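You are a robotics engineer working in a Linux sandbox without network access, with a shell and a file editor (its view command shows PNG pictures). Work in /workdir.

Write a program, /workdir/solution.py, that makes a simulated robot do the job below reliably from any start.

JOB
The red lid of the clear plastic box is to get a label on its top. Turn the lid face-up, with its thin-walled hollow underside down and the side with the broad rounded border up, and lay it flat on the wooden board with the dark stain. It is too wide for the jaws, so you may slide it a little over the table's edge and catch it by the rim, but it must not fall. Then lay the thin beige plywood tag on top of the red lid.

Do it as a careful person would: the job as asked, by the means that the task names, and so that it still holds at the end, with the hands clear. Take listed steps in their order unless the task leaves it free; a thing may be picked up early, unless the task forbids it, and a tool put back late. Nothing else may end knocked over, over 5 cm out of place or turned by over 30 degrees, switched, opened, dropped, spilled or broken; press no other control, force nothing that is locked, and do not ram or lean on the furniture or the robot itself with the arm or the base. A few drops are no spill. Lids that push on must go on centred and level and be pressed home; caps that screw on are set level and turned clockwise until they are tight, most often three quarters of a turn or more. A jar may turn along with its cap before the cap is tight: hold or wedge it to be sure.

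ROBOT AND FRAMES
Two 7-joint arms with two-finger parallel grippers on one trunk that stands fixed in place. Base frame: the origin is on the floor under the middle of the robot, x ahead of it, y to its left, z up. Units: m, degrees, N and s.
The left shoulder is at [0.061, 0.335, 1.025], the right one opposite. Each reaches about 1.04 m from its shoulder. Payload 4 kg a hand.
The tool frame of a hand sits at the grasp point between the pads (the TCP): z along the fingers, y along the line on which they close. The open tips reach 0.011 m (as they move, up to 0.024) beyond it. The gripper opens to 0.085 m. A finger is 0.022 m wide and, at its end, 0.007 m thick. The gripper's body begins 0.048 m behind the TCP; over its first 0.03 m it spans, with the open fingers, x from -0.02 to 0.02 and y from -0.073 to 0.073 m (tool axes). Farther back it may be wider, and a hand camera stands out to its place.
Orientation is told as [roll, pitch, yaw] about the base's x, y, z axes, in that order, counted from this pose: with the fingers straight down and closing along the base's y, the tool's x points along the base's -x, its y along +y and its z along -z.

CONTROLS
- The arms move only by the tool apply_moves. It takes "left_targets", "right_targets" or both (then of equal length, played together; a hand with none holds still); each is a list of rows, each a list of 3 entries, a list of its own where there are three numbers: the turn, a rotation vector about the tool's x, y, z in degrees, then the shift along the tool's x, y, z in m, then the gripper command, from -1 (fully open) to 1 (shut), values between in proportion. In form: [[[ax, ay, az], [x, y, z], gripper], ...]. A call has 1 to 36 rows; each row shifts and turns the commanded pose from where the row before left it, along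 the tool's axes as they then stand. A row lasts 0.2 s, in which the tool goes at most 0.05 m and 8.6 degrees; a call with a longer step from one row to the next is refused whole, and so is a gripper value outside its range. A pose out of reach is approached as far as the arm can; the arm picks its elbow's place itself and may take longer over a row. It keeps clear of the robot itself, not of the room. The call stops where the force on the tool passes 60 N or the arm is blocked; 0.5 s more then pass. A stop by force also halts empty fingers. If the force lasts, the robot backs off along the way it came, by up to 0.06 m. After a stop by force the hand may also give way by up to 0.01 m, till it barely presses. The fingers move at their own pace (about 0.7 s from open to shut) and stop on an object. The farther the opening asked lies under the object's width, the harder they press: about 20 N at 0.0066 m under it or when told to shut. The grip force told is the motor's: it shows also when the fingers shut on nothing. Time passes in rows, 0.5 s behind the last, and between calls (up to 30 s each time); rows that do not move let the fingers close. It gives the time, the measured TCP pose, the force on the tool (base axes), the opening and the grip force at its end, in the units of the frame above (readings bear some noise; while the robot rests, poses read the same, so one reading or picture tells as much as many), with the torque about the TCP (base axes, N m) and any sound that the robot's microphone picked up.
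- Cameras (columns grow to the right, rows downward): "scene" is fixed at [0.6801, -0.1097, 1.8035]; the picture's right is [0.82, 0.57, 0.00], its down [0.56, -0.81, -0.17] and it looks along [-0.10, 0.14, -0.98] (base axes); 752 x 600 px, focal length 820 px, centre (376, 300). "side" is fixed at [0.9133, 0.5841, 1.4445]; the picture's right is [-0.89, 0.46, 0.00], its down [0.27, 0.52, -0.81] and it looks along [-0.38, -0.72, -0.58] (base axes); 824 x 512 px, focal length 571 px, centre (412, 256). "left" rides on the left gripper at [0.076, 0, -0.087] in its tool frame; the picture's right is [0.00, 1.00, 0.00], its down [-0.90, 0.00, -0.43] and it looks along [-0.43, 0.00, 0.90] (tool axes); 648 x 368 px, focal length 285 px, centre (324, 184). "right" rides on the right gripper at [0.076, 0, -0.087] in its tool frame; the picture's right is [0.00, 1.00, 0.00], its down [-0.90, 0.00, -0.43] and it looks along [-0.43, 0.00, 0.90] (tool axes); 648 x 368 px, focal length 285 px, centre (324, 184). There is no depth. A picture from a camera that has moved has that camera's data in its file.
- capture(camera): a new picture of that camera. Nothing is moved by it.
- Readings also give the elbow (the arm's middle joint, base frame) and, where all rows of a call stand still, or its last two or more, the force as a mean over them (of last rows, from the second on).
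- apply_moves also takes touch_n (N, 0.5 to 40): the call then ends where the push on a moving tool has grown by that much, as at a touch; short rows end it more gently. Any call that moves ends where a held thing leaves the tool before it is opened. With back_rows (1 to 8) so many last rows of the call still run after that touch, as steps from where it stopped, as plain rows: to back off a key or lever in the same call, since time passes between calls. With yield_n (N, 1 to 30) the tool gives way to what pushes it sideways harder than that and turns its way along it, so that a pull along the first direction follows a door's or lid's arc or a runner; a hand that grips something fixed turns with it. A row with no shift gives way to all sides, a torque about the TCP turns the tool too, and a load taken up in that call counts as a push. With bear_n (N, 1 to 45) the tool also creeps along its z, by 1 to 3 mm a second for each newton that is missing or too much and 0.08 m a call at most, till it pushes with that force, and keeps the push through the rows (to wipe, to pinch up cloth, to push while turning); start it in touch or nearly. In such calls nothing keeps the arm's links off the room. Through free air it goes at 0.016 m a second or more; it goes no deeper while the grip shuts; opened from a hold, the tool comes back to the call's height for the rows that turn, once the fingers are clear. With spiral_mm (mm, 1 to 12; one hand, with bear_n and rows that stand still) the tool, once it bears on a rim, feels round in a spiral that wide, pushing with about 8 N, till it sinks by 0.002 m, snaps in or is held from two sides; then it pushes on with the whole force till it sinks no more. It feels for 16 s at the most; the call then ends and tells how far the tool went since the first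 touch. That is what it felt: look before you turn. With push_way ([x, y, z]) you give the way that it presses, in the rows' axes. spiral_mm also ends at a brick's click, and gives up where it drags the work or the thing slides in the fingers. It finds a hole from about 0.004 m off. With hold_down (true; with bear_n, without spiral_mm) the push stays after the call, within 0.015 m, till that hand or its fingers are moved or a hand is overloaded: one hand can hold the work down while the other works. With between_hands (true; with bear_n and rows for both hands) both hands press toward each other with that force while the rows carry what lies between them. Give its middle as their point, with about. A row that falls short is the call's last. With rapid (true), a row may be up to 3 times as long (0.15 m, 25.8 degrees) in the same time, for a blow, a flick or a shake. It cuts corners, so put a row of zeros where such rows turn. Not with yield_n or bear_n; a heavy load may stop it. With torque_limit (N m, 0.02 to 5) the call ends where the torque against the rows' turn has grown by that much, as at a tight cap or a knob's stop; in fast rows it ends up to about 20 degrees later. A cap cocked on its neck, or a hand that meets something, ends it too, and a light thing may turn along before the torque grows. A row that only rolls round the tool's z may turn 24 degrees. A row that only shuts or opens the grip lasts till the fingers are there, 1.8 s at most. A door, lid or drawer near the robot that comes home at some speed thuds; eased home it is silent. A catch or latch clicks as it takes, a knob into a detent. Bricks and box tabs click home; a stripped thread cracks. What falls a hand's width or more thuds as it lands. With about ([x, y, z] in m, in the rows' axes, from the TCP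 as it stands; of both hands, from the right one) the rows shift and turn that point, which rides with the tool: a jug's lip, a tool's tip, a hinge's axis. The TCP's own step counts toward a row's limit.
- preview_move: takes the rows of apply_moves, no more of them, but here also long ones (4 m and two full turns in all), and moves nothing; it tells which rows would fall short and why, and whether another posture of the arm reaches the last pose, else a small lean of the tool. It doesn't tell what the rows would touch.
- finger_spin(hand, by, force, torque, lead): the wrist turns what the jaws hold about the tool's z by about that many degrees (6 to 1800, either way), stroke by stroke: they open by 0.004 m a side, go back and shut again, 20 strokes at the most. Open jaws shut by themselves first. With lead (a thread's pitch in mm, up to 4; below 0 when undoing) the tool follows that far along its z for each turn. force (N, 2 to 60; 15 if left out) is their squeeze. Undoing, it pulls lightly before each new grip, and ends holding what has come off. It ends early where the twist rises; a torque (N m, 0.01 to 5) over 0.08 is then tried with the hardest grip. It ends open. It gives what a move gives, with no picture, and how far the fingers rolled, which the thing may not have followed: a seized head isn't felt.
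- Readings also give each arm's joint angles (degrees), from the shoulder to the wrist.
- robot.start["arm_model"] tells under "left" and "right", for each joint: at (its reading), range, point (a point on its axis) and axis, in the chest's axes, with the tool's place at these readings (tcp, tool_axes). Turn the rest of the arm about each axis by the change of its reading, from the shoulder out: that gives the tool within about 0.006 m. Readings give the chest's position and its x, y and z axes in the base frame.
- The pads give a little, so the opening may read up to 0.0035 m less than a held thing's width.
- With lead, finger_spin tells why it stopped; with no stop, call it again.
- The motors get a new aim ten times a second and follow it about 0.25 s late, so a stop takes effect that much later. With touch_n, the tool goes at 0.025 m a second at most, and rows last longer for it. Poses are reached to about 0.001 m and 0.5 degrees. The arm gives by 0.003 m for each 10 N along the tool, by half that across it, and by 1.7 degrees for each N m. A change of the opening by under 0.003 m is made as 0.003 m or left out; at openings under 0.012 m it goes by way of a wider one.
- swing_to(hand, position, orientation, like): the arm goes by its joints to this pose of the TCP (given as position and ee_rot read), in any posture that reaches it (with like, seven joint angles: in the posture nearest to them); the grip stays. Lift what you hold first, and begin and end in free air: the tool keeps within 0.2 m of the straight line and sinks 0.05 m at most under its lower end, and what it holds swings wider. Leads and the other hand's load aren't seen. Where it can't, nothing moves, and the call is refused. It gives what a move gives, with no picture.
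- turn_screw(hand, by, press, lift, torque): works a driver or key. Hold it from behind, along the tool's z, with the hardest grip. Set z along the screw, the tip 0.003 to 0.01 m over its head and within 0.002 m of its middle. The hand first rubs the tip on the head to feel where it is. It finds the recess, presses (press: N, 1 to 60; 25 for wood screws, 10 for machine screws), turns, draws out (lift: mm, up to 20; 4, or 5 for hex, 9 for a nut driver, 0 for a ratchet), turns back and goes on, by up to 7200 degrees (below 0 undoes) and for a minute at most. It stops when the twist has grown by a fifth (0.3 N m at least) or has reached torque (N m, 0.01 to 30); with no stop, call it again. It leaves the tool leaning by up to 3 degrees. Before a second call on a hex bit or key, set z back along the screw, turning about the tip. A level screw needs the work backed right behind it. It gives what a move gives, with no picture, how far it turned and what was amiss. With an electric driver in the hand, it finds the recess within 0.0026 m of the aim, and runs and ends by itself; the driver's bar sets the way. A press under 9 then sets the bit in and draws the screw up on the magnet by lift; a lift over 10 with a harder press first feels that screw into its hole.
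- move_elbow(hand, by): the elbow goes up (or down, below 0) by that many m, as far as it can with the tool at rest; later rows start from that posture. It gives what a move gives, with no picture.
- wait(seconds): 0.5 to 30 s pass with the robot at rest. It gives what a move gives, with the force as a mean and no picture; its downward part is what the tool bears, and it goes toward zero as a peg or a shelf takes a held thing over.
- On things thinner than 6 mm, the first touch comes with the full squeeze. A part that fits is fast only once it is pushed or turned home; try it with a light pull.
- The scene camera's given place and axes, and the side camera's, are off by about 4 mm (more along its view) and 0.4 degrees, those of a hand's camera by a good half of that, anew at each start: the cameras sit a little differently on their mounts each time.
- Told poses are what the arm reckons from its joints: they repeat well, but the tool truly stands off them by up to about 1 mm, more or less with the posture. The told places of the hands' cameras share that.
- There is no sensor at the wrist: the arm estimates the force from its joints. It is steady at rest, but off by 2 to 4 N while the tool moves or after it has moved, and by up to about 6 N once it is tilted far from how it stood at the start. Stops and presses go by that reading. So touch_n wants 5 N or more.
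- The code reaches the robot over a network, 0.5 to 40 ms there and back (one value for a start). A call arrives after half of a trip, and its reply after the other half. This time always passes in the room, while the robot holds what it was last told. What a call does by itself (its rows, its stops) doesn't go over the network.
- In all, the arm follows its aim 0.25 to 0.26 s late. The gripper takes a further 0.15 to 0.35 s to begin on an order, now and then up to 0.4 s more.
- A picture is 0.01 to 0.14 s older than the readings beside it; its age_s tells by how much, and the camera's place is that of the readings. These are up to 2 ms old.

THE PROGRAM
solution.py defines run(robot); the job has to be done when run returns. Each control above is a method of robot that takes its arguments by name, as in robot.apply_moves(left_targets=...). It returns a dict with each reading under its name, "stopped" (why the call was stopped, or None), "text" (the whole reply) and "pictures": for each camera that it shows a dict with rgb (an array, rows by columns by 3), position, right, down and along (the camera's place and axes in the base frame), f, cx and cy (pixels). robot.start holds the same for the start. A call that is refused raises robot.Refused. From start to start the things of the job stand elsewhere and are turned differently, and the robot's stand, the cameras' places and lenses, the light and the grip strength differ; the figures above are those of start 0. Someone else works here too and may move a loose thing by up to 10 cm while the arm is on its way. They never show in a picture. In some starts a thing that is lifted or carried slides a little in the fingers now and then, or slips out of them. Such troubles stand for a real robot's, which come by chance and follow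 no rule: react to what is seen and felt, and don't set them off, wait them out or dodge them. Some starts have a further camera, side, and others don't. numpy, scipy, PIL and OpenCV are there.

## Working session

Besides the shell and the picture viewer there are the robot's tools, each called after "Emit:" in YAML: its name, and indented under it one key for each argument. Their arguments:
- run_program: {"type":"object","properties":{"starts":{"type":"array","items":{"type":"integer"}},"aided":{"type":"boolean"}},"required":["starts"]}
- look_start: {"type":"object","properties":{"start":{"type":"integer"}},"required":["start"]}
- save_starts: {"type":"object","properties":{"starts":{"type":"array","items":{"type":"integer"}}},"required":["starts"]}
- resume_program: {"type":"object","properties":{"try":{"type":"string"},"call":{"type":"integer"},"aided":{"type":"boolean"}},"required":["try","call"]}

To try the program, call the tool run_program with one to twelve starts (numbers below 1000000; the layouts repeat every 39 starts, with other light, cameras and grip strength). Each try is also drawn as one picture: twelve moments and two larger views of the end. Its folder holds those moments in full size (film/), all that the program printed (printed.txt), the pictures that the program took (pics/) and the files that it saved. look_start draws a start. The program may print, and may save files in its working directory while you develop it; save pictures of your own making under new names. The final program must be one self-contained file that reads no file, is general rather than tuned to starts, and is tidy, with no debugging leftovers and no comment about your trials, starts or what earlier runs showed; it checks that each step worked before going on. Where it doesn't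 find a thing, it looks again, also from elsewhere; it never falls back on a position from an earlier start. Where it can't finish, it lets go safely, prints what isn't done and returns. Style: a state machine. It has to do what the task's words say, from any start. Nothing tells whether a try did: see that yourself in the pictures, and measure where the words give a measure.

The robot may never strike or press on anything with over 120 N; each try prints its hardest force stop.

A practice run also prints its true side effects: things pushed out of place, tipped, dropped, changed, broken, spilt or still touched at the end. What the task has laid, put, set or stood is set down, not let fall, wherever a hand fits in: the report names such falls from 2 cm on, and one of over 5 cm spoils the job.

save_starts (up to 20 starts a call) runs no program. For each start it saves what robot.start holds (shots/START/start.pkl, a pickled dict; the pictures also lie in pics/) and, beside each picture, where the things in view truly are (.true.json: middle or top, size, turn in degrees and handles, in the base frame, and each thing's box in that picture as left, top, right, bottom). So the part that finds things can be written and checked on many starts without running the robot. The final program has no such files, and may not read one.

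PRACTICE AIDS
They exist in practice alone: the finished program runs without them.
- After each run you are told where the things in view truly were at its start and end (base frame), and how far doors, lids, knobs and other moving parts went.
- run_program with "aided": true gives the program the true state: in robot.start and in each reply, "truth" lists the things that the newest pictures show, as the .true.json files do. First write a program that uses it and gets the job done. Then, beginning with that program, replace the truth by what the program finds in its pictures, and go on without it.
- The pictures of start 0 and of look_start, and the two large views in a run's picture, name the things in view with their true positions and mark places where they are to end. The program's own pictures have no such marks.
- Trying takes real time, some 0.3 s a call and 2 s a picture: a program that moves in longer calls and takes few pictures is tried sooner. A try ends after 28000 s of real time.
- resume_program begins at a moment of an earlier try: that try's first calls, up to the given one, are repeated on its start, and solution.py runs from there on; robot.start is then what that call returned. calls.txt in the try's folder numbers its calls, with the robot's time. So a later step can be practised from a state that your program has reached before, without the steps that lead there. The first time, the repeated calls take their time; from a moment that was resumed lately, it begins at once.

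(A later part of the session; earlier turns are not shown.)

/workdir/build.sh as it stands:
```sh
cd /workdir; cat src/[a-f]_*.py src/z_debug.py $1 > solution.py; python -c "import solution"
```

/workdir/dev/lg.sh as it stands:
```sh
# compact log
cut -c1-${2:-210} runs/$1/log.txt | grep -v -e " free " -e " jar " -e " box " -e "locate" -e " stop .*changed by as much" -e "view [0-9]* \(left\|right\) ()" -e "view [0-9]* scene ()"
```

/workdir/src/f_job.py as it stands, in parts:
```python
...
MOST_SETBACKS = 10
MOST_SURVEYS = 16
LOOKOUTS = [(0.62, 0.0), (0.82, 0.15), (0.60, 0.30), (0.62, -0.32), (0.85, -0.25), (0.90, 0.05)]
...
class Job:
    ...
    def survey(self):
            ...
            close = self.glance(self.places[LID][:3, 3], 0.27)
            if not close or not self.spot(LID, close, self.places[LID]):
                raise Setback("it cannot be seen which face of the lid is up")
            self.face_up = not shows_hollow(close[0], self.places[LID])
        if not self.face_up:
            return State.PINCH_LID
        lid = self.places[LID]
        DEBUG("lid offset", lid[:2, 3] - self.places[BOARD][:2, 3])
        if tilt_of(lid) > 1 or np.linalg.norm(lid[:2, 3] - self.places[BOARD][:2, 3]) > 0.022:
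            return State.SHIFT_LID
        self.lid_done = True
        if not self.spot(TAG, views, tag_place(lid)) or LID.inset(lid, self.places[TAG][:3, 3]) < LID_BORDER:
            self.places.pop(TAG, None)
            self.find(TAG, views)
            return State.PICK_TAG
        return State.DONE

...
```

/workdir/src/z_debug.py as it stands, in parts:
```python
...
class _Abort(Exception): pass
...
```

```bash
cd /workdir; sed -n 30,46p runs/016_start26/calls.txt | cut -c1-150; sed -i 's/> 0.022:/> OFF_CENTRE:/; s/^MOST_SURVEYS = 16/MOST_SURVEYS = 16\nOFF_CENTRE = 0.02/' src/f_job.py; cat > dev/x_shift.py <<'EOF'

OFF_CENTRE = 0.012
_init = Job.__init__
def _i(self, robot):
    _init(self, robot); self.face_up = None
Job.__init__ = _i
def _stop(self): raise _Abort()
Job.pick_tag = _stop
T_MAX = 220
EOF
sh build.sh dev/x_shift.py
```

```text
30 52.9 s apply_moves
31 56.9 s apply_moves
32 58.2 s apply_moves
33 60.5 s apply_moves
34 63.4 s apply_moves
35 64.7 s apply_moves
36 68.5 s apply_moves
37 70.3 s apply_moves
38 75.3 s swing_to
39 76.2 s apply_moves
40 76.3 s capture
41 76.3 s capture
42 76.3 s capture
43 80.2 s apply_moves
44 86.7 s swing_to
45 88.5 s apply_moves
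46 88.6 s capture
```

Emit:
resume_program:
  try: "016_start26"
  call: 39
  aided: true

```text
start 26: the program ran to its end; ended at 235 s after 89 calls; force stops 0; side effects: lidded box/cap is still touched; picture: runs/017_start26/film.png
truly, at the start (base frame, m): lid middle [0.753, -0.099, 0.768], turned -92.0 degrees; brown wooden board middle [0.614, 0.094, 0.767], turned 169.0 degrees; plywood tag middle [0.933, 0.011, 0.761], turned -83.0 degrees; lidded box middle [0.507, -0.184, 0.79], turned 49.0 degrees
truly, at the end (base frame, m): lid middle [0.641, 0.084, 0.784], turned -69.0 degrees; brown wooden board middle [0.614, 0.094, 0.767], turned 169.0 degrees; plywood tag middle [0.933, 0.011, 0.761], turned -83.0 degrees; cut length of line middle [0.763, 0.213, 0.76]; block pair middle [0.864, 0.185, 0.764], turned to 0.0 degrees (shut 0.0, open 16.0); block pair middle [0.87, 0.21, 0.764], turned to 0.0 degrees (shut 0.0, open 16.0); block pair middle [0.89, 0.18, 0.764], turned to 0.0 degrees (shut 0.0, open 16.0); pale wooden block middle [0.908, 0.1, 0.764], turned 3.0 degrees; pale wooden block middle [0.912, 0.136, 0.764], turned -73.0 degrees; block pair middle [0.875, 0.236, 0.764], turned to -0.0 degrees (shut 0.0, open 16.0); coaster middle [0.895, 0.205, 0.764], turned -102.0 degrees; glass storage jar middle [0.86, -0.1, 0.842], turned -90.0 degrees; block pair middle [0.915, 0.174, 0.764], turned to 0.0 degrees (shut 0.0, open 16.0); pale wooden block middle [0.934, 0.104, 0.764], turned -63.0 degrees; lidded box middle [0.507, -0.184, 0.79], turned 49.0 degrees; block pair middle [0.9, 0.23, 0.764], turned to -0.0 degrees (shut 0.0, open 16.0)
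truly, parts that move: block pair turns from 0 (shut) to 16 (open) degrees: 0 at the start, 0 to 0 on the way, 0 at the end; block pair turns from 0 (shut) to 16 (open) degrees: 0 at the start, 0 to 0 on the way, 0 at the end; block pair turns from 0 (shut) to 16 (open) degrees: -0 at the start, -0 to -0 on the way, -0 at the end; block pair turns from 0 (shut) to 16 (open) degrees: 0 at the start, 0 to 0 on the way, 0 at the end; left table drawer slides from 0 (shut) to 300 (open) mm: 0 at the start, 0 to 0 on the way, 0 at the end; block pair turns from 0 (shut) to 16 (open) degrees: -0 at the start, -0 to -0 on the way, -0 at the end; block pair turns from 0 (shut) to 16 (open) degrees: 0 at the start, 0 to 0 on the way, 0 at the end; block pair turns from 0 (shut) to 16 (open) degrees: -0 at the start, -0 to -0 on the way, -0 at the end
SHIFT_LID: the lid is not in the left hand
SHIFT_LID: the lid is not in the left hand
SHIFT_LID: the lid is not in the left hand
SHIFT_LID: the lid is not in the left hand
SHIFT_LID: the lid is not in the left hand
ABORTED for time
```

```bash
cd /workdir; d=$(ls -t runs | head -1); echo $d; sh dev/lg.sh $d | head -80
```

```text
017_start26
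 76.2 STATE SURVEY
 76.2   view 0 scene ((lid,(0.607,0.075,0.782),-68,0),(brown,(0.614,0.094,0.767),169,0),(plywo,(0.933,0.011,0.761),-83,0))
 76.2   view 1 left ((lid,(0.607,0.075,0.782),-68,0),(brown,(0.614,0.094,0.767),169,0),(plywo,(0.933,0.011,0.761),-83,0))
 76.2   view 2 right ((lid,(0.607,0.075,0.782),-68,0),(brown,(0.614,0.094,0.767),169,0),(plywo,(0.933,0.011,0.761),-83,0))
 76.2 spot lid [0.6094 0.0732 0.7685 yaw 111.1 tilt 0.0]
 76.2 spot board [0.6161 0.0901 0.7670 yaw -11.5 tilt 0.0]
 76.2 spot lid [0.6078 0.0720 0.7825 yaw 111.3 tilt 0.0]
 84.7 swing left [-1.0, 2.0, -2.0, -1.0, 3.0, 0.0, -2.0]
 86.0   view 3 left ((lid,(0.607,0.075,0.782),-68,0),(brown,(0.614,0.094,0.767),169,0),(plywo,(0.933,0.011,0.761),-83,0))
 89.2 spot lid [0.6052 0.0762 0.7825 yaw 111.6 tilt 0.0]
 89.2 rim contrast -0.00117
 89.2 lid offset [-0.0109, -0.0139]
 89.2 STATE SHIFT_LID
 89.2 costs (0.43,0.94)
 89.2 route left 0.43  [0.6052 0.0762 0.8073 yaw -68.4 tilt 180.0]
 95.6   view 4 left ((lid,(0.607,0.075,0.782),-68,0),(brown,(0.614,0.094,0.767),169,0),(plywo,(0.933,0.011,0.761),-83,0))
 95.6   view 5 scene ((lid,(0.607,0.075,0.782),-68,0),(brown,(0.614,0.094,0.767),169,0),(plywo,(0.933,0.011,0.761),-83,0))
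 95.6 spot lid [0.6055 0.0723 0.7825 yaw 111.6 tilt 0.0]
 95.6   view 6 left ((lid,(0.607,0.075,0.782),-68,0),(brown,(0.614,0.094,0.767),169,0),(plywo,(0.933,0.011,0.761),-83,0))
 95.6   view 7 scene ((lid,(0.607,0.075,0.782),-68,0),(brown,(0.614,0.094,0.767),169,0),(plywo,(0.933,0.011,0.761),-83,0))
 95.6 spot board [0.6117 0.0936 0.7670 yaw -11.4 tilt 0.0]
103.3 touch short -0.0002
105.5 take lid 0.0724 0.4
105.5 PRINT SHIFT_LID: the lid is not in the left hand
105.5 STATE RECOVER
108.2 STATE SURVEY
113.1   view 8 scene ((lid,(0.615,0.077,0.782),-69,0),(brown,(0.614,0.094,0.767),169,0),(plywo,(0.933,0.011,0.761),-83,0))
113.1   view 9 left ((lid,(0.615,0.077,0.782),-69,0),(brown,(0.614,0.094,0.767),169,0),(plywo,(0.933,0.011,0.761),-83,0))
113.1   view 10 right ((lid,(0.615,0.077,0.782),-69,0),(brown,(0.614,0.094,0.767),169,0),(plywo,(0.933,0.011,0.761),-83,0))
113.1 spot lid [0.6196 0.0778 0.7685 yaw 111.0 tilt 0.0]
113.1 spot board [0.6181 0.0927 0.7670 yaw -11.3 tilt 0.0]
113.1 spot lid [0.6169 0.0750 0.7825 yaw 111.0 tilt 0.0]
120.3   view 11 left ((lid,(0.615,0.077,0.782),-69,0),(brown,(0.614,0.094,0.767),169,0),(plywo,(0.933,0.011,0.761),-83,0))
123.8 spot lid [0.6132 0.0754 0.7825 yaw 111.2 tilt 0.0]
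123.8 rim contrast 0.003636
123.8 lid offset [-0.0049, -0.0174]
123.8 STATE SHIFT_LID
123.8 costs (0.44,0.94)
123.8 route left 0.44  [0.6132 0.0754 0.8073 yaw 111.2 tilt 180.0]
129.8   view 12 left ((lid,(0.615,0.077,0.782),-69,0),(brown,(0.614,0.094,0.767),169,0),(plywo,(0.933,0.011,0.761),-83,0))
129.8   view 13 scene ((lid,(0.615,0.077,0.782),-69,0),(brown,(0.614,0.094,0.767),169,0),(plywo,(0.933,0.011,0.761),-83,0))
129.8 spot lid [0.6148 0.0801 0.7825 yaw 111.4 tilt 0.0]
129.8   view 14 left ((lid,(0.615,0.077,0.782),-69,0),(brown,(0.614,0.094,0.767),169,0),(plywo,(0.933,0.011,0.761),-83,0))
129.8   view 15 scene ((lid,(0.615,0.077,0.782),-69,0),(brown,(0.614,0.094,0.767),169,0),(plywo,(0.933,0.011,0.761),-83,0))
129.8 spot board [0.6155 0.0957 0.7670 yaw -11.3 tilt 0.0]
137.6 touch short -0.0001
139.8 take lid 0.0724 0.6
139.8 PRINT SHIFT_LID: the lid is not in the left hand
139.8 STATE RECOVER
142.4 STATE SURVEY
147.0   view 16 scene ((lid,(0.623,0.079,0.782),-69,0),(brown,(0.614,0.094,0.767),169,0),(plywo,(0.933,0.011,0.761),-83,0))
147.0   view 17 left ((lid,(0.623,0.079,0.782),-69,0),(brown,(0.614,0.094,0.767),169,0),(plywo,(0.933,0.011,0.761),-83,0))
147.0   view 18 right ((lid,(0.623,0.079,0.782),-69,0),(brown,(0.614,0.094,0.767),169,0),(plywo,(0.933,0.011,0.761),-83,0))
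147.0 spot board [0.6181 0.0914 0.7670 yaw 168.8 tilt 0.0]
147.0 spot lid [0.6251 0.0758 0.7825 yaw 111.1 tilt 0.0]
151.3   view 19 left ((lid,(0.623,0.079,0.782),-69,0),(brown,(0.614,0.094,0.767),169,0),(plywo,(0.933,0.011,0.761),-83,0))
154.7 spot lid [0.6218 0.0784 0.7825 yaw 111.0 tilt 0.0]
154.7 rim contrast 0.004941
154.7 lid offset [0.0037, -0.013]
154.7 STATE SHIFT_LID
154.7 costs (0.44,0.94)
154.7 route left 0.44  [0.6218 0.0784 0.8073 yaw -69.0 tilt 180.0]
161.2   view 20 left ((lid,(0.623,0.079,0.782),-69,0),(brown,(0.614,0.094,0.767),169,0),(plywo,(0.933,0.011,0.761),-83,0))
161.2   view 21 scene ((lid,(0.623,0.079,0.782),-69,0),(brown,(0.614,0.094,0.767),169,0),(plywo,(0.933,0.011,0.761),-83,0))
161.2 spot lid [0.6208 0.0771 0.7825 yaw 111.2 tilt 0.0]
161.2   view 22 left ((lid,(0.623,0.079,0.782),-69,0),(brown,(0.614,0.094,0.767),169,0),(plywo,(0.933,0.011,0.761),-83,0))
161.2   view 23 scene ((lid,(0.623,0.079,0.782),-69,0),(brown,(0.614,0.094,0.767),169,0),(plywo,(0.933,0.011,0.761),-83,0))
161.2 spot board [0.6118 0.0939 0.7670 yaw 168.6 tilt 0.0]
169.0 touch short -0.0001
171.4 take lid 0.0724 0
171.4 PRINT SHIFT_LID: the lid is not in the left hand
171.4 STATE RECOVER
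174.3 STATE SURVEY
179.1   view 24 scene ((lid,(0.631,0.082,0.782),-69,0),(brown,(0.614,0.094,0.767),169,0),(plywo,(0.933,0.011,0.761),-83,0))
179.1   view 25 left ((lid,(0.631,0.082,0.782),-69,0),(brown,(0.614,0.094,0.767),169,0),(plywo,(0.933,0.011,0.761),-83,0))
179.1   view 26 right ((lid,(0.631,0.082,0.782),-69,0),(brown,(0.614,0.094,0.767),169,0),(plywo,(0.933,0.011,0.761),-83,0))
179.1 spot lid [0.6374 0.0829 0.7685 yaw 110.7 tilt 0.0]
179.1 spot board [0.6183 0.0916 0.7670 yaw 168.8 tilt 0.0]
179.1 spot lid [0.6339 0.0790 0.7825 yaw 110.8 tilt 0.0]
183.6   view 27 left ((lid,(0.631,0.082,0.782),-69,0),(brown,(0.614,0.094,0.767),169,0),(plywo,(0.933,0.011,0.761),-83,0))
```

```bash
cd /workdir; ls; cat build.sh; wc -l src/*.py; cat src/a_geom.py
```

```text
build.sh
dev
mont.py
ov.py
ov2.py
pics
runs
shots
solution.py
src
src_014
start0
v
cd /workdir; cat src/[a-f]_*.py src/z_debug.py $1 > solution.py; python -c "import solution"
  127 src/a_geom.py
  269 src/b_vision.py
  224 src/c_plan.py
  216 src/d_routes.py
  163 src/e_arm.py
  431 src/f_job.py
   33 src/z_debug.py
 1463 total
"""Turn the red lid face-up, lay it on the stained board and lay the plywood tag on it.

One hand lifts the lid by its thin wall and passes it to the other, which turns it over and
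sets it down. The tag is then pinched by its edges and laid into the lid's recess.

Poses are 4 x 4 matrices in the base frame; lengths are in metres, angles in degrees.
"""
import math
from collections import Counter
from dataclasses import dataclass, replace
from enum import Enum, auto
from itertools import product

import cv2
import numpy as np
from scipy.optimize import linprog
from scipy.spatial.transform import Rotation

# ------------------------------------------------------------------ geometry

X, Y, Z = np.eye(3)
TABLE = 0.76
FINGERS_DOWN = np.diag([-1.0, 1.0, -1.0])


def unit(vector):
    return np.asarray(vector, float) / (np.linalg.norm(vector) + 1e-12)


def pose_of(position=(0, 0, 0), axes=np.eye(3)):
    pose = np.eye(4)
    pose[:3, :3], pose[:3, 3] = axes, position
    return pose


def turn(axis, degrees):
    return pose_of(axes=cv2.Rodrigues(unit(axis) * math.radians(degrees))[0])


def shifted(pose, offset):
    return pose_of(pose[:3, 3] + offset, pose[:3, :3])


def frame(position, z, y):
    """The pose whose z axis is z and whose y axis is as near to y as can be."""
    z = unit(z)
    y = unit(y - z * (y @ z))
    return pose_of(position, np.column_stack([np.cross(y, z), y, z]))


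def transform(pose, points):
    return np.asarray(points) @ pose[:3, :3].T + pose[:3, 3]


def level(vector):
    return unit([vector[0], vector[1], 0.0])


def heading_of(vector):
    return math.degrees(math.atan2(vector[1], vector[0]))


def tilt_of(pose):
    """How far a flat thing is from lying level, whichever face is up."""
    return math.degrees(math.acos(min(1.0, abs(pose[2, 2]))))


def gap(a, b):
    """The distance and the angle between two poses."""
    angle = Rotation.from_matrix(a[:3, :3].T @ b[:3, :3]).magnitude()
    return np.linalg.norm(a[:3, 3] - b[:3, 3]), math.degrees(angle)


def near(a, b, distance, degrees):
    apart, angle = gap(a, b)
    return apart < distance and angle < degrees


@dataclass(frozen=True)
class Shape:
    """An upright block with rounded corners; x is its long axis, the origin its middle."""
    name: str
    length: float
    width: float
    height: float
    corner: float

    def outline(self, z=0.0, grow=0.0):
        points = []
        for quarter, (sx, sy) in enumerate([(1, 1), (-1, 1), (-1, -1), (1, -1)]):
            for angle in np.radians(90 * quarter + np.linspace(0, 90, 7)):
                radius = self.corner + max(grow, -self.corner)
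                points.append([sx * (self.length / 2 + grow - radius) + radius * math.cos(angle),
                               sy * (self.width / 2 + grow - radius) + radius * math.sin(angle), z])
        return np.array(points)

    def rim(self, z=0.0, grow=0.0, density=20):
        """The outline with points filled in along it."""
        corners = self.outline(z, grow)
        return np.linspace(corners, np.roll(corners, 1, 0), density, axis=1).reshape(-1, 3)

    def inset(self, pose, points):
        """How far the points lie inside the outline of the block standing at pose, whatever their height."""
        local = np.abs((points - pose[:3, 3]) @ pose[:3, :2])
        side = local - [self.length / 2 - self.corner, self.width / 2 - self.corner]
        return self.corner - np.linalg.norm(np.maximum(side, 0), axis=-1) - np.minimum(side.max(-1), 0)

    def distance(self, pose, points):
        """Signed distance of points from the block standing at pose."""
        side = -self.inset(pose, points)
        above = np.abs((points - pose[:3, 3]) @ pose[:3, 2]) - self.height / 2
        return np.hypot(np.maximum(side, 0), np.maximum(above, 0)) + np.minimum(np.maximum(side, above), 0)

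    def resting(self, x, y, yaw, floor=TABLE):
        return pose_of([x, y, floor + self.height / 2]) @ turn(Z, yaw)


LID = Shape("lid", 0.168, 0.098, 0.017, 0.030)
BOARD = Shape("board", 0.150, 0.100, 0.014, 0.001)
TAG = Shape("tag", 0.080, 0.050, 0.003, 0.001)
BOX = Shape("box", 0.162, 0.090, 0.061, 0.025)
JAR = Shape("jar", 0.104, 0.104, 0.180, 0.052)
LID_WALL = 0.0027
LID_HOLLOW = 0.010
LID_BORDER = 0.010
LID_RECESS = 0.0037
```

```bash
cd /workdir; cat src/f_job.py
```

```text
# ------------------------------------------------------------------ the job

MOST_SETBACKS = 10
MOST_SURVEYS = 16
OFF_CENTRE = 0.02
LOOKOUTS = [(0.62, 0.0), (0.82, 0.15), (0.60, 0.30), (0.62, -0.32), (0.85, -0.25), (0.90, 0.05)]
BARE_TABLE = Shape("table", 0.3, 0.3, 0.014, 0.01)


class Job:
    def __init__(self, robot):
        self.robot = robot
        self.readings = dict(robot.start)
        self.arms = [Arm(robot, self.readings, name) for name in ("left", "right")]
        self.taker, self.giver = self.arms
        self.taking = None              # the taker's route, from the meeting place to the board
        self.places = {}                # where the things on the table were last seen
        self.overview = None            # the scene camera's picture at the last survey
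        self.face_up = False            # None while it is not known how the lid lies
        self.lid_done = False
        self.tried = []                 # grips and set-downs already tried; others are preferred

    def run(self):
        handlers = {
            State.SURVEY: self.survey, State.PINCH_LID: self.pinch_lid, State.HAND_OVER: self.hand_over,
            State.TURN_LID: self.turn_lid, State.SET_LID_DOWN: self.set_lid_down, State.SHIFT_LID: self.shift_lid,
            State.PICK_TAG: self.pick_tag, State.DRAG_TAG: self.drag_tag, State.LAY_TAG: self.lay_tag,
            State.RECOVER: self.recover,
        }
        state, visits = State.SURVEY, Counter()
        while state is not State.DONE:
            visits[state] += 1
            if visits[State.RECOVER] > MOST_SETBACKS or visits[State.SURVEY] > MOST_SURVEYS:
                self.give_up()
                return
            DEBUG("STATE", state.name)
            try:
                state = handlers[state]()
            except Setback as setback:
                print(f"{state.name}: {setback}")
                state = State.RECOVER
        print("Done: the lid lies face-up on the board and the tag lies on the lid.")

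    # ---- seeing

    def view(self, camera):
        return View(self.robot.capture(camera=camera)["pictures"][camera], on_hand=camera != "scene")

    def spot(self, shape, views, expected=None):
        """Notes where the views show the thing, and tells whether they do."""
        for view in views if JAR in self.places else ():
            view.hide(JAR, self.places[JAR], (BOARD, TAG, BOX))
        pose = locate(shape, views, expected)
        if pose is not None:
            DEBUG("free", pose)
            pose = track(shape, views, settled(shape, pose, self.places))
        if pose is not None:
            self.places[shape] = settled(shape, pose, self.places)
            DEBUG("spot", shape.name, self.places[shape])
        return pose is not None

    def refresh(self, shape, *cameras):
        """Looks again where the thing was, since it may have been moved."""
        if not self.spot(shape, [self.view(camera) for camera in cameras], self.places[shape]):
            raise Setback(f"the {shape.name} is no longer where it was")

    def refresh_hold(self, arm, views):
        """Measures how the lid sits in the hand, since it may have slid."""
        lid = arm.pose @ arm.hold.pose
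        seen = track(LID, views, lid, BY_FACES if arm is self.taker else BY_WALL)
        DEBUG("hold", seen, seen is not None and gap(seen, lid))
        if seen is not None:
            arm.hold.pose = np.linalg.inv(arm.pose) @ seen

    def look_at(self, point, distance, arms, extra=()):
        """Brings the camera of one of the arms over the point and returns that arm, or None if none gets there."""
        for arm in sorted(arms, key=lambda arm: -arm.side * point[1]):
            route = self.plan(arm, look_routes(arm.side, point, distance), FULL_OPENING, extra=extra)
            if route:
                arm.opening = FULL_OPENING
                arm.enter(route)
                return arm
        return None

    def glance(self, point, distance):
        """A picture of the point from close by, in a list that is empty if no hand gets there."""
        arm = self.look_at(point, distance, self.arms)
        if arm is None:
            return []
        view = self.view(arm.name)
        self.park(arm)
        return [view]

    def find(self, shape, views):
        """Finds the thing in the views, or else by looking over the table from other places."""
        if self.spot(shape, views):
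            return
        for x, y in LOOKOUTS:
            views = self.glance(np.array([x, y, TABLE]), 0.4)
            if views and self.spot(shape, views):
                return
        raise Setback(f"the {shape.name} is not to be seen")

    # ---- moving

    def other(self, arm):
        return self.arms[arm is self.arms[0]]

    def plan(self, arm, routes, opening, touched=(), extra=(), without=None, direct=False):
        """The best route that keeps clear of the things, the trunk, the other arm and the extra balls."""
        blocks = {shape: pose for shape, pose in self.places.items() if shape is not without}
        room = Room({TRUNK: TRUNK.resting(0, 0, 0, floor=0), **blocks},
                    np.vstack([self.other(arm).balls(), *extra]), opening, touched)
        for route, pose in product(routes, self.tried):
            route.cost += len(route.poses) > 1 and near(route.poses[1], pose, 0.012, 12)
        return plan(arm.side, arm.joints, routes, room, direct)

    def choose_arm(self, make_routes, opening, touched):
        """The arm with the better route, and that route, which is None if neither has one."""
        options = [(arm, self.plan(arm, make_routes(arm), opening, touched)) for arm in self.arms]
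        DEBUG("costs", [route and round(route.cost, 2) for _, route in options])
        return min(options, key=lambda option: option[1].cost if option[1] else np.inf)

    def park(self, arm):
        if not stands_back(arm.side, arm.pose):
            arm.opening = FULL_OPENING
            home = Route([forward(arm.side, HOME_JOINTS[None])[0][0]], joints=HOME_JOINTS)
            arm.enter(self.plan(arm, park_routes(arm.side), FULL_OPENING) or home)

    def approach(self, arm, make_routes, opening, touched, look):
        """Goes to the start of the best route and looks again from there, until the thing has stayed put."""
        if not arm.hold:
            arm.opening = opening
        for _ in range(4):
            direct = arm.hold and self.plan(arm, make_routes(arm), opening, touched, direct=True)
            route = direct or self.plan(arm, make_routes(arm), opening, touched)
            if not route:
                raise Setback(f"the {arm.name} arm finds no free way")
            DEBUG("route", arm.name, round(route.cost, 2), "direct" if direct else "", route.poses[1])
            arm.enter(route, bool(direct))
            look()
            close = [replace(route, cost=gap(route.poses[0], arm.goal)[1]) for route in make_routes(arm)
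                     if near(route.poses[0], arm.goal, 0.015, 6)]
            route = self.plan(arm, close, opening, touched, direct=True)
            if route:
                arm.move(route.poses[0])
                self.tried.append(route.poses[1])
                return route
        raise Setback("the things do not stay where they were seen")

    def release_lid(self, route):
        """Sets down the lid that the taker holds across its thickness, from the start of its route."""
        arm = self.taker
        above, seated, low, out, away = route.poses
        short = arm.feel(seated, 0.0)
        if short is not None and short > 0.008:
            arm.move(above)
            raise Setback("something is in the lid's way")
        self.face_up = bool((arm.pose @ arm.hold.pose)[2, 2] > 0)
        arm.let_go()
        arm.move(low, step=0.006, spin=3.0)
        arm.move(out, step=0.003)
        arm.move(away)

    def free_place(self, around):
        """The (x, y) near around where the table is clear of the other things."""
        points = np.array([[x, y, TABLE] for x, y in product(np.arange(0.60, 0.73, 0.03), np.arange(-0.3, 0.35, 0.03))])
        space = np.min([np.ones(len(points))] + [shape.distance(pose, points) for shape, pose in self.places.items()], 0)
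        return points[np.argmax(np.minimum(space, 0.13) - 0.1 * np.linalg.norm(points - around, axis=1)), :2]

    def put_down(self, arm):
        """Lays what the hand holds on a free part of the table."""
        hold = arm.hold
        x, y = self.free_place(arm.pose[:3, 3])
        held = hold.pose @ turn(X, 180 * ((arm.pose @ hold.pose)[2, 2] < 0))
        across = hold.resume is State.TURN_LID
        if across:
            routes = set_down_routes(held, BARE_TABLE, BARE_TABLE.resting(x, y, 0, TABLE - BARE_TABLE.height))
        else:
            routes = lowering_routes(held, hold.shape.resting(x, y, 0))
        direct = self.plan(arm, routes, hold.release, direct=True)
        route = direct or self.plan(arm, routes, hold.release)
        if route:
            arm.enter(route, bool(direct))
        if route and across:
            self.release_lid(route)
        else:
            arm.feel(route.poses[1] if route else shifted(arm.goal, (TABLE - arm.goal[2, 3]) * Z), 0.012)
            arm.let_go()
            arm.back_out()

    # ---- the states

    def survey(self):
        """Looks at the table with the hands clear, and decides what is left to do."""
        for arm in sorted(self.arms, key=lambda arm: -arm.pose[2, 3]):
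            self.park(arm)
        views = [self.view(camera) for camera in ("scene", "left", "right")]
        self.overview, self.lid_done = views[0], False
        score, x, y, _ = search(JAR, views, TABLE + JAR.height)[0]
        DEBUG("jar", score, x, y)
        if score > 0.8:
            self.places[JAR] = JAR.resting(x, y, 0)
        self.spot(BOX, views)
        board = self.places.pop(BOARD, None)
        for shape in (LID, TAG):
            self.places.pop(shape, None)
        self.spot(BOARD, views)
        self.find(LID, views)
        if BOARD not in self.places:
            self.find_covered_board(views, board)
        if self.face_up is None:
            close = self.glance(self.places[LID][:3, 3], 0.27)
            if not close or not self.spot(LID, close, self.places[LID]):
                raise Setback("it cannot be seen which face of the lid is up")
            self.face_up = not shows_hollow(close[0], self.places[LID])
        if not self.face_up:
            return State.PINCH_LID
        lid = self.places[LID]
        DEBUG("lid offset", lid[:2, 3] - self.places[BOARD][:2, 3])
        if tilt_of(lid) > 1 or np.linalg.norm(lid[:2, 3] - self.places[BOARD][:2, 3]) > OFF_CENTRE:
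            return State.SHIFT_LID
        self.lid_done = True
        if not self.spot(TAG, views, tag_place(lid)) or LID.inset(lid, self.places[TAG][:3, 3]) < LID_BORDER:
            self.places.pop(TAG, None)
            self.find(TAG, views)
            return State.PICK_TAG
        return State.DONE

    def find_covered_board(self, views, last_seen):
        """Finds the board by the corners that show beside the lid, or else anywhere on the table."""
        lid = self.places[LID]
        under_lid = last_seen is not None and np.linalg.norm(last_seen[:2, 3] - lid[:2, 3]) < 0.03
        expected = last_seen if under_lid else BOARD.resting(*lid[:2, 3], heading_of(lid[:3, 0]))
        if not self.spot(BOARD, views, expected):
            if under_lid:
                self.places[BOARD] = last_seen
            else:
                self.find(BOARD, views)
        self.spot(LID, views, settled(LID, lid, self.places))

    def pinch_lid(self):
        """One hand waits at the meeting place; the other lifts the lid by its wall and brings it there."""
        options = []
        for taker in self.arms:
            meeting = meeting_pose(taker.side)
            taking = self.plan(taker, taking_routes(meeting, self.places[BOARD]), RELEASE_OPENING, (BOARD,), without=LID)
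            if taking:
                waiting = place_balls(taking.poses[0], hand_balls(TAKE_OPENING))
                giving = self.plan(self.other(taker), pinch_routes(self.places[LID], meeting), PINCH_OPENING,
                                   (LID,), [waiting])
                DEBUG("costs", taker.name, taking.cost, giving and giving.cost)
                if giving:
                    options.append((taking.cost + giving.cost, taker, taking))
        if not options:
            raise Setback("no way is found to take the lid and set it down")
        _, taker, self.taking = min(options, key=lambda option: option[0])
        giver = self.other(taker)
        self.taker, self.giver = taker, giver
        taker.opening = TAKE_OPENING
        taker.enter(self.taking)
        route = self.approach(giver, lambda _: pinch_routes(self.places[LID], meeting_pose(taker.side)),
                              PINCH_OPENING, (LID,), lambda: self.refresh(LID, giver.name, "scene"))
        _, grasp, lifted, raised, passing, *_ = route.poses
        self.face_up = None
        if tilt_of(self.places[LID]) < STEEP:
            giver.land(grasp, 0.016, 0.016)
            giver.move(backed(giver.goal, 0.0015))
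        else:
            giver.move(backed(grasp, 0.002), step=0.008)
        giver.take(Hold(LID, route.held, (0.001, 0.006), PINCH_OPENING, State.HAND_OVER), 0.0)
        del self.places[LID]
        giver.move(shifted(giver.goal, lifted[:3, 3] - grasp[:3, 3]), step=0.008)
        giver.move(raised, passing, step=0.025, spin=5.0)
        return State.HAND_OVER

    def hand_over(self):
        """The waiting hand grips the lid's free end across its thickness, and the other lets go."""
        giver, taker = self.giver, self.taker
        passing = meeting_pose(taker.side) @ np.linalg.inv(giver.hold.pose)
        if not near(giver.goal, passing, 0.01, 5):
            giver.move(passing, step=0.025, spin=5.0)
        self.refresh_hold(giver, [self.view(giver.name), self.view("scene")])
        lid = giver.pose @ giver.hold.pose
        grip = min((take_pose(lid, flip) for flip in (1, -1)), key=lambda pose: gap(pose, taker.goal)[1])
        taker.opening = TAKE_OPENING
        taker.move(backed(grip, 0.045))
        giver.check_hold()
        taker.move(grip, step=0.012)
        taker.take(Hold(LID, np.linalg.inv(grip) @ lid, (0.012, 0.021), RELEASE_OPENING, State.TURN_LID), 0.0)
        giver.let_go()
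        giver.move(shifted(giver.goal, 0.03 * Z), shifted(giver.goal, 0.13 * Z), step=0.02)
        taker.check_hold()
        return State.TURN_LID

    def turn_lid(self):
        """The free hand goes to watch the board, and the other rolls the lid over."""
        taker = self.taker
        lid = taker.pose @ taker.hold.pose
        way = [place_balls(pose, hand_balls(RELEASE_OPENING)) for pose in self.taking.poses[1:]]
        if not self.look_at(self.places[BOARD][:3, 3], 0.38, [self.giver], way + [[[*lid[:3, 3], 0.09]]]):
            self.park(self.giver)
        if lid[2, 2] < 0.5:
            taker.move(*self.taking.poses[1 if lid[2, 2] < -0.5 else 2:4], step=0.03, spin=7.0)
        return State.SET_LID_DOWN

    def set_lid_down(self):
        taker = self.taker

        def look():
            views = [self.view(self.giver.name), self.view("scene")]
            self.refresh_hold(taker, views)
            self.spot(BOARD, views, self.places[BOARD])

        look()
        self.release_lid(self.approach(taker, lambda _: set_down_routes(taker.hold.pose, BOARD, self.places[BOARD]),
                                       RELEASE_OPENING, (BOARD,), look))
        return State.SURVEY

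    def shift_lid(self):
        """Lifts the face-up lid by spreading the fingers in its recess, and sets it on the board's middle."""
        def routes(_):
            return recess_routes(self.places[LID], self.places[BOARD])

        def look():
            self.refresh(LID, arm.name, "scene")
            self.spot(BOARD, [self.view(arm.name), self.view("scene")], self.places[BOARD])

        arm, _ = self.choose_arm(routes, RECESS_OPENING, (LID, BOARD))
        route = self.approach(arm, routes, RECESS_OPENING, (LID, BOARD), look)
        _, grasp, lifted, over, laid, away = route.poses
        self.face_up = None
        arm.land(grasp, 0.003, 0.004)
        arm.opening = RECESS_GRIP
        arm.play([backed(arm.goal, tip_reach(RECESS_WIDTH) - tip_reach(RECESS_OPENING))], 0.001, 1.0)
        arm.take(Hold(LID, route.held, (RECESS_WIDTH - 0.005, RECESS_GRIP - 0.002), RECESS_OPENING + 0.004), RECESS_GRIP)
        del self.places[LID]
        arm.move(lifted, over, step=0.01, spin=3.0)
        arm.feel(laid, 0.012)
        arm.let_go()
        self.face_up = True
        arm.move(away, step=0.02)
        return State.SURVEY

    def pick_tag(self):
        """Pinches the tag by its long edges, where a hand can get at it that way."""
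        def routes(_):
            return tag_routes(self.places[TAG], self.places[LID])

        arm, route = self.choose_arm(routes, TAG_OPENING, (TAG, LID))
        if route is None or route.cost > 3.2:
            return State.DRAG_TAG
        route = self.approach(arm, routes, TAG_OPENING, (TAG, LID), lambda: self.refresh(TAG, arm.name, "scene"))
        _, grasp, raised, *_ = route.poses
        arm.move(shifted(grasp, 0.012 * Z), step=0.02)
        arm.land(grasp, 0.002, 0.005)
        arm.move(backed(arm.goal, tip_reach(TAG.width) - tip_reach(TAG_OPENING)))
        held = np.linalg.inv(arm.goal) @ self.places[TAG]
        arm.take(Hold(TAG, held, (0.046, 0.054), TAG_RELEASE_OPENING, State.LAY_TAG), 0.043)
        del self.places[TAG]
        arm.move(shifted(arm.goal, 0.01 * Z), raised, step=0.015)
        return State.LAY_TAG

    def drag_tag(self):
        """Draws the tag with the fingertips to where it can be pinched."""
        def routes(arm):
            return drag_routes(arm.side, self.places[TAG], shift)

        for shift in drag_shifts(self.places, clutter(self.overview, self.places[TAG]))[:8]:
            arm, route = self.choose_arm(routes, DRAG_OPENING, (TAG,))
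            if route:
                break
        else:
            raise Setback("no hand gets at the tag")
        DEBUG("drag", shift)
        route = self.approach(arm, routes, DRAG_OPENING, (TAG,), lambda: self.refresh(TAG, arm.name, "scene"))
        arm.move(shifted(route.poses[1], 0.012 * Z), step=0.02)
        arm.land(route.poses[1], 0.005, 0.005)
        pressed = shifted(arm.goal, -0.002 * Z)
        arm.play([pressed, shifted(pressed, shift)], 0.008, 4.0)
        arm.move(shifted(arm.goal, 0.06 * Z))
        return State.SURVEY

    def lay_tag(self):
        arm = next(arm for arm in self.arms if arm.hold)
        route = self.approach(arm, lambda _: lay_routes(arm.hold.pose, self.places[LID]), TAG_RELEASE_OPENING, (LID,),
                              lambda: self.refresh(LID, "left", "right", "scene"))
        _, laid, away = route.poses
        arm.move(shifted(laid, 0.02 * Z), step=0.015)
        arm.land(laid, 0.008, 0.005)
        arm.move(shifted(arm.goal, 0.001 * Z))
        arm.let_go()
        arm.move(shifted(arm.goal, 0.015 * Z), away, step=0.01)
        return State.SURVEY

    def recover(self):
        """Frees the empty hands, then goes on with what is still held or lays it down."""
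        for arm in self.arms:
            if arm.hold and not arm.holds():
                arm.let_go()
        if self.giver.hold and self.taker.hold:
            self.giver.let_go()
        for arm in self.arms:
            if not arm.hold:
                arm.back_out()
        for arm in self.arms:
            if arm.hold:
                arm.hold.setbacks += 1
                if arm.hold.resume and arm.hold.setbacks <= 2:
                    return arm.hold.resume
                self.park(self.other(arm))
                self.put_down(arm)
        return State.SURVEY

    def give_up(self):
        """Lays down what is held, clears the hands and tells what is left undone."""
        try:
            while self.recover() is not State.SURVEY:
                continue
            for arm in self.arms:
                self.park(arm)
        except Setback as setback:
            print(f"The hands could not be cleared: {setback}")
        if not self.lid_done:
            print("Not done: the lid does not lie face-up and flat on the board.")
        print("Not done: the tag does not lie on the lid.")


def run(robot):
    Job(robot).run()
```

```bash
cd /workdir; cat src/e_arm.py src/z_debug.py
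```

```text
# ------------------------------------------------------------------ the arms

class State(Enum):
    SURVEY = auto()
    PINCH_LID = auto()
    HAND_OVER = auto()
    TURN_LID = auto()
    SET_LID_DOWN = auto()
    SHIFT_LID = auto()
    PICK_TAG = auto()
    DRAG_TAG = auto()
    LAY_TAG = auto()
    RECOVER = auto()
    DONE = auto()


class Setback(Exception):
    """A step did not work; the job takes stock and goes on from what it finds."""


@dataclass
class Hold:
    """What a hand holds, where in the tool frame, and how."""
    shape: Shape
    pose: np.ndarray
    widths: tuple           # the openings that show it to be still there
    release: float          # the opening that lets it go
    resume: State = None    # where the job goes on after a setback; with none, the thing is laid down
    setbacks: int = 0


class Arm:
    def __init__(self, robot, readings, name):
        self.robot, self.readings, self.name = robot, readings, name
        self.side = 1 if name == "left" else -1
        self.goal = self.pose
        self.opening = FULL_OPENING
        self.hold = None

    @property
    def pose(self):
        turned = Rotation.from_euler("xyz", self.readings[self.name + "_ee_rot"], degrees=True)
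        return pose_of(self.readings[self.name + "_position"], turned.as_matrix() @ FINGERS_DOWN)

    @property
    def joints(self):
        return np.array(self.readings[self.name + "_joint angles"], float)

    @property
    def width(self):
        return self.readings[self.name + "_width"]

    def balls(self):
        return np.vstack([place_balls(self.pose, hand_balls(self.width)), forward(self.side, self.joints[None])[2][0]])

    def holds(self):
        return self.hold is not None and self.hold.widths[0] < self.width < self.hold.widths[1]

    def check_hold(self):
        if self.hold and not self.holds():
            raise Setback(f"the {self.hold.shape.name} is not in the {self.name} hand")

    def play(self, poses, step, spin, **options):
        """Runs straight from pose to pose, unchecked, and returns why the arm was stopped, if it was."""
        command = float(np.clip(1 - 2 * self.opening / FULL_OPENING, -1, 1))
        rows = []
        for pose in poses:
            distance, angle = gap(self.goal, pose)
            count = max(1, math.ceil(max(distance / step, angle / spin)))
            axes, shift = self.goal[:3, :3], (pose[:3, 3] - self.goal[:3, 3]) / count
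            twist = Rotation.from_matrix(axes.T @ pose[:3, :3]).as_rotvec() / count
            for _ in range(count):
                rows.append([np.degrees(twist).tolist(), (axes.T @ shift).tolist(), command])
                axes = axes @ cv2.Rodrigues(twist)[0]
            self.goal = pose
        for first in range(0, len(rows), 36):
            self.readings.update(self.robot.apply_moves(**{self.name + "_targets": rows[first:first + 36]}, **options))
            if self.readings["stopped"]:
                DEBUG("stop", self.name, self.readings["stopped"][:200])
                self.goal = self.pose
                return self.readings["stopped"]
        return None

    def move(self, *poses, step=0.045, spin=8.0):
        """A move through free air, which is checked to have arrived."""
        stopped = self.play([*poses, poses[-1]], step, spin)
        if not stopped and near(self.pose, self.goal, 0.02, 8) and not near(self.pose, self.goal, 0.003, 1.5):
            DEBUG("correct", gap(self.pose, self.goal))
            self.goal = self.pose
            stopped = self.play([poses[-1]] * 2, step, spin)
        if stopped or not near(self.pose, self.goal, 0.02, 8):
            DEBUG("short", gap(self.pose, self.goal), self.joints)
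            self.goal = self.pose
            raise Setback(f"the {self.name} arm did not arrive: {stopped or 'it fell short'}")
        self.check_hold()

    def feel(self, pose, beyond):
        """Goes slowly to the pose and a little beyond, until it touches.

        Returns how far short of the pose the touch came (below 0: beyond it), or None if there was none.
        """
        way = unit(pose[:3, 3] - self.goal[:3, 3])
        if not self.play([shifted(pose, beyond * way)], 0.003, 2.0, touch_n=6):
            return None
        short = float((pose[:3, 3] - self.pose[:3, 3]) @ way)
        self.goal = shifted(pose, -short * way)
        DEBUG("touch short %.4f" % short)
        self.check_hold()
        return short

    def land(self, pose, early, late):
        """Comes down on the pose by touch; backs away if the touch comes too early or too late."""
        start = self.goal
        short = self.feel(pose, late + 0.008)
        if short is None or not -late < short < early:
            self.move(start)
            raise Setback("the touch did not come where it was expected")

    def back_out(self):
        if self.pose[2, 3] < TRAVEL_HEIGHT - 0.04:
            self.play([backed(self.goal, 0.06)], 0.015, 8.0)
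            self.goal = self.pose

    def grip(self, opening):
        self.opening = opening
        self.play([self.goal], 1, 1)

    def take(self, hold, opening):
        self.grip(opening)
        self.hold = hold
        DEBUG("take", hold.shape.name, self.width, self.readings[self.name + "_grasp_force"])
        self.check_hold()

    def let_go(self):
        hold, self.hold = self.hold, None
        self.grip(hold.release)

    def enter(self, route, direct=False):
        """Goes to the start of a planned route."""
        pace = {"step": 0.03, "spin": 6.0} if self.hold else {}
        raised, stage = aloft(self.side, self.goal), aloft(self.side, route.poses[0])
        if direct:
            self.move(route.poses[0], **pace)
        elif route.joints is None:
            self.move(raised, stage, route.poses[0], **pace)
        else:
            self.move(raised, **pace)
            self.swing(stage, route.joints)
            self.move(route.poses[0], **pace)

    def swing(self, pose, joints):
        angles = Rotation.from_matrix(pose[:3, :3] @ FINGERS_DOWN).as_euler("xyz", degrees=True)
        try:
            self.readings.update(self.robot.swing_to(hand=self.name, position=pose[:3, 3].tolist(),
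                                                     orientation=angles.tolist(), like=joints.tolist()))
        except self.robot.Refused as refusal:
            raise Setback(f"the {self.name} arm cannot swing there: {refusal}") from refusal
        DEBUG("swing", self.name, np.round(self.joints - joints))
        self.goal = pose if near(self.pose, pose, 0.005, 2) else self.pose
        if self.readings["stopped"]:
            raise Setback(f"the {self.name} arm was stopped: {self.readings['stopped']}")



_log = []
_job = []
T_MAX = 420
def DEBUG(*a):
    def f(x):
        if isinstance(x, np.ndarray) and x.shape == (4, 4):
            return "[%.4f %.4f %.4f yaw %.1f tilt %.1f]" % (*x[:3, 3], heading_of(x[:3, 0]), math.degrees(math.acos(np.clip(x[2, 2], -1, 1))))
        if isinstance(x, np.ndarray): return str(np.round(x, 4).tolist())
        if isinstance(x, (tuple, list)): return "(" + ",".join(f(y) for y in x) + ")"
        if isinstance(x, (float, np.floating)): return "%.4g" % x
        return str(x)
    t = _job[0].readings.get("t", 0) if _job else 0
    with open("log.txt", "a") as o: o.write("%5.1f " % t + " ".join(f(x) for x in a) + "\n")
    if a[0] == "STATE" and t > T_MAX: raise _Abort()
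class _Abort(Exception): pass
_print = print
def print(*a):
    DEBUG("PRINT", *a); _print(*a)
def _v(self, camera):
    import pickle
    rep = self.robot.capture(camera=camera)
    t = rep.get("truth", []); t = t["things"] if isinstance(t, dict) else t
    DEBUG("  view", len(_log), camera, [(x["name"][:5], x["centre"], x.get("yaw"), x.get("tilt")) for x in t if x.get("size",[0])[0] in (0.17,0.15,0.08)])
    pickle.dump(dict(truth=t, cam=camera, t=self.readings["t"], pic=rep["pictures"][camera]), open("cap%03d.pkl" % len(_log), "wb"))
    _log.append(1)
    return View(rep["pictures"][camera], on_hand=camera != "scene")
Job.view = _v
def run(robot):
    _job.append(Job(robot))
    try: _job[0].run()
    except _Abort: print("ABORTED for time")
```

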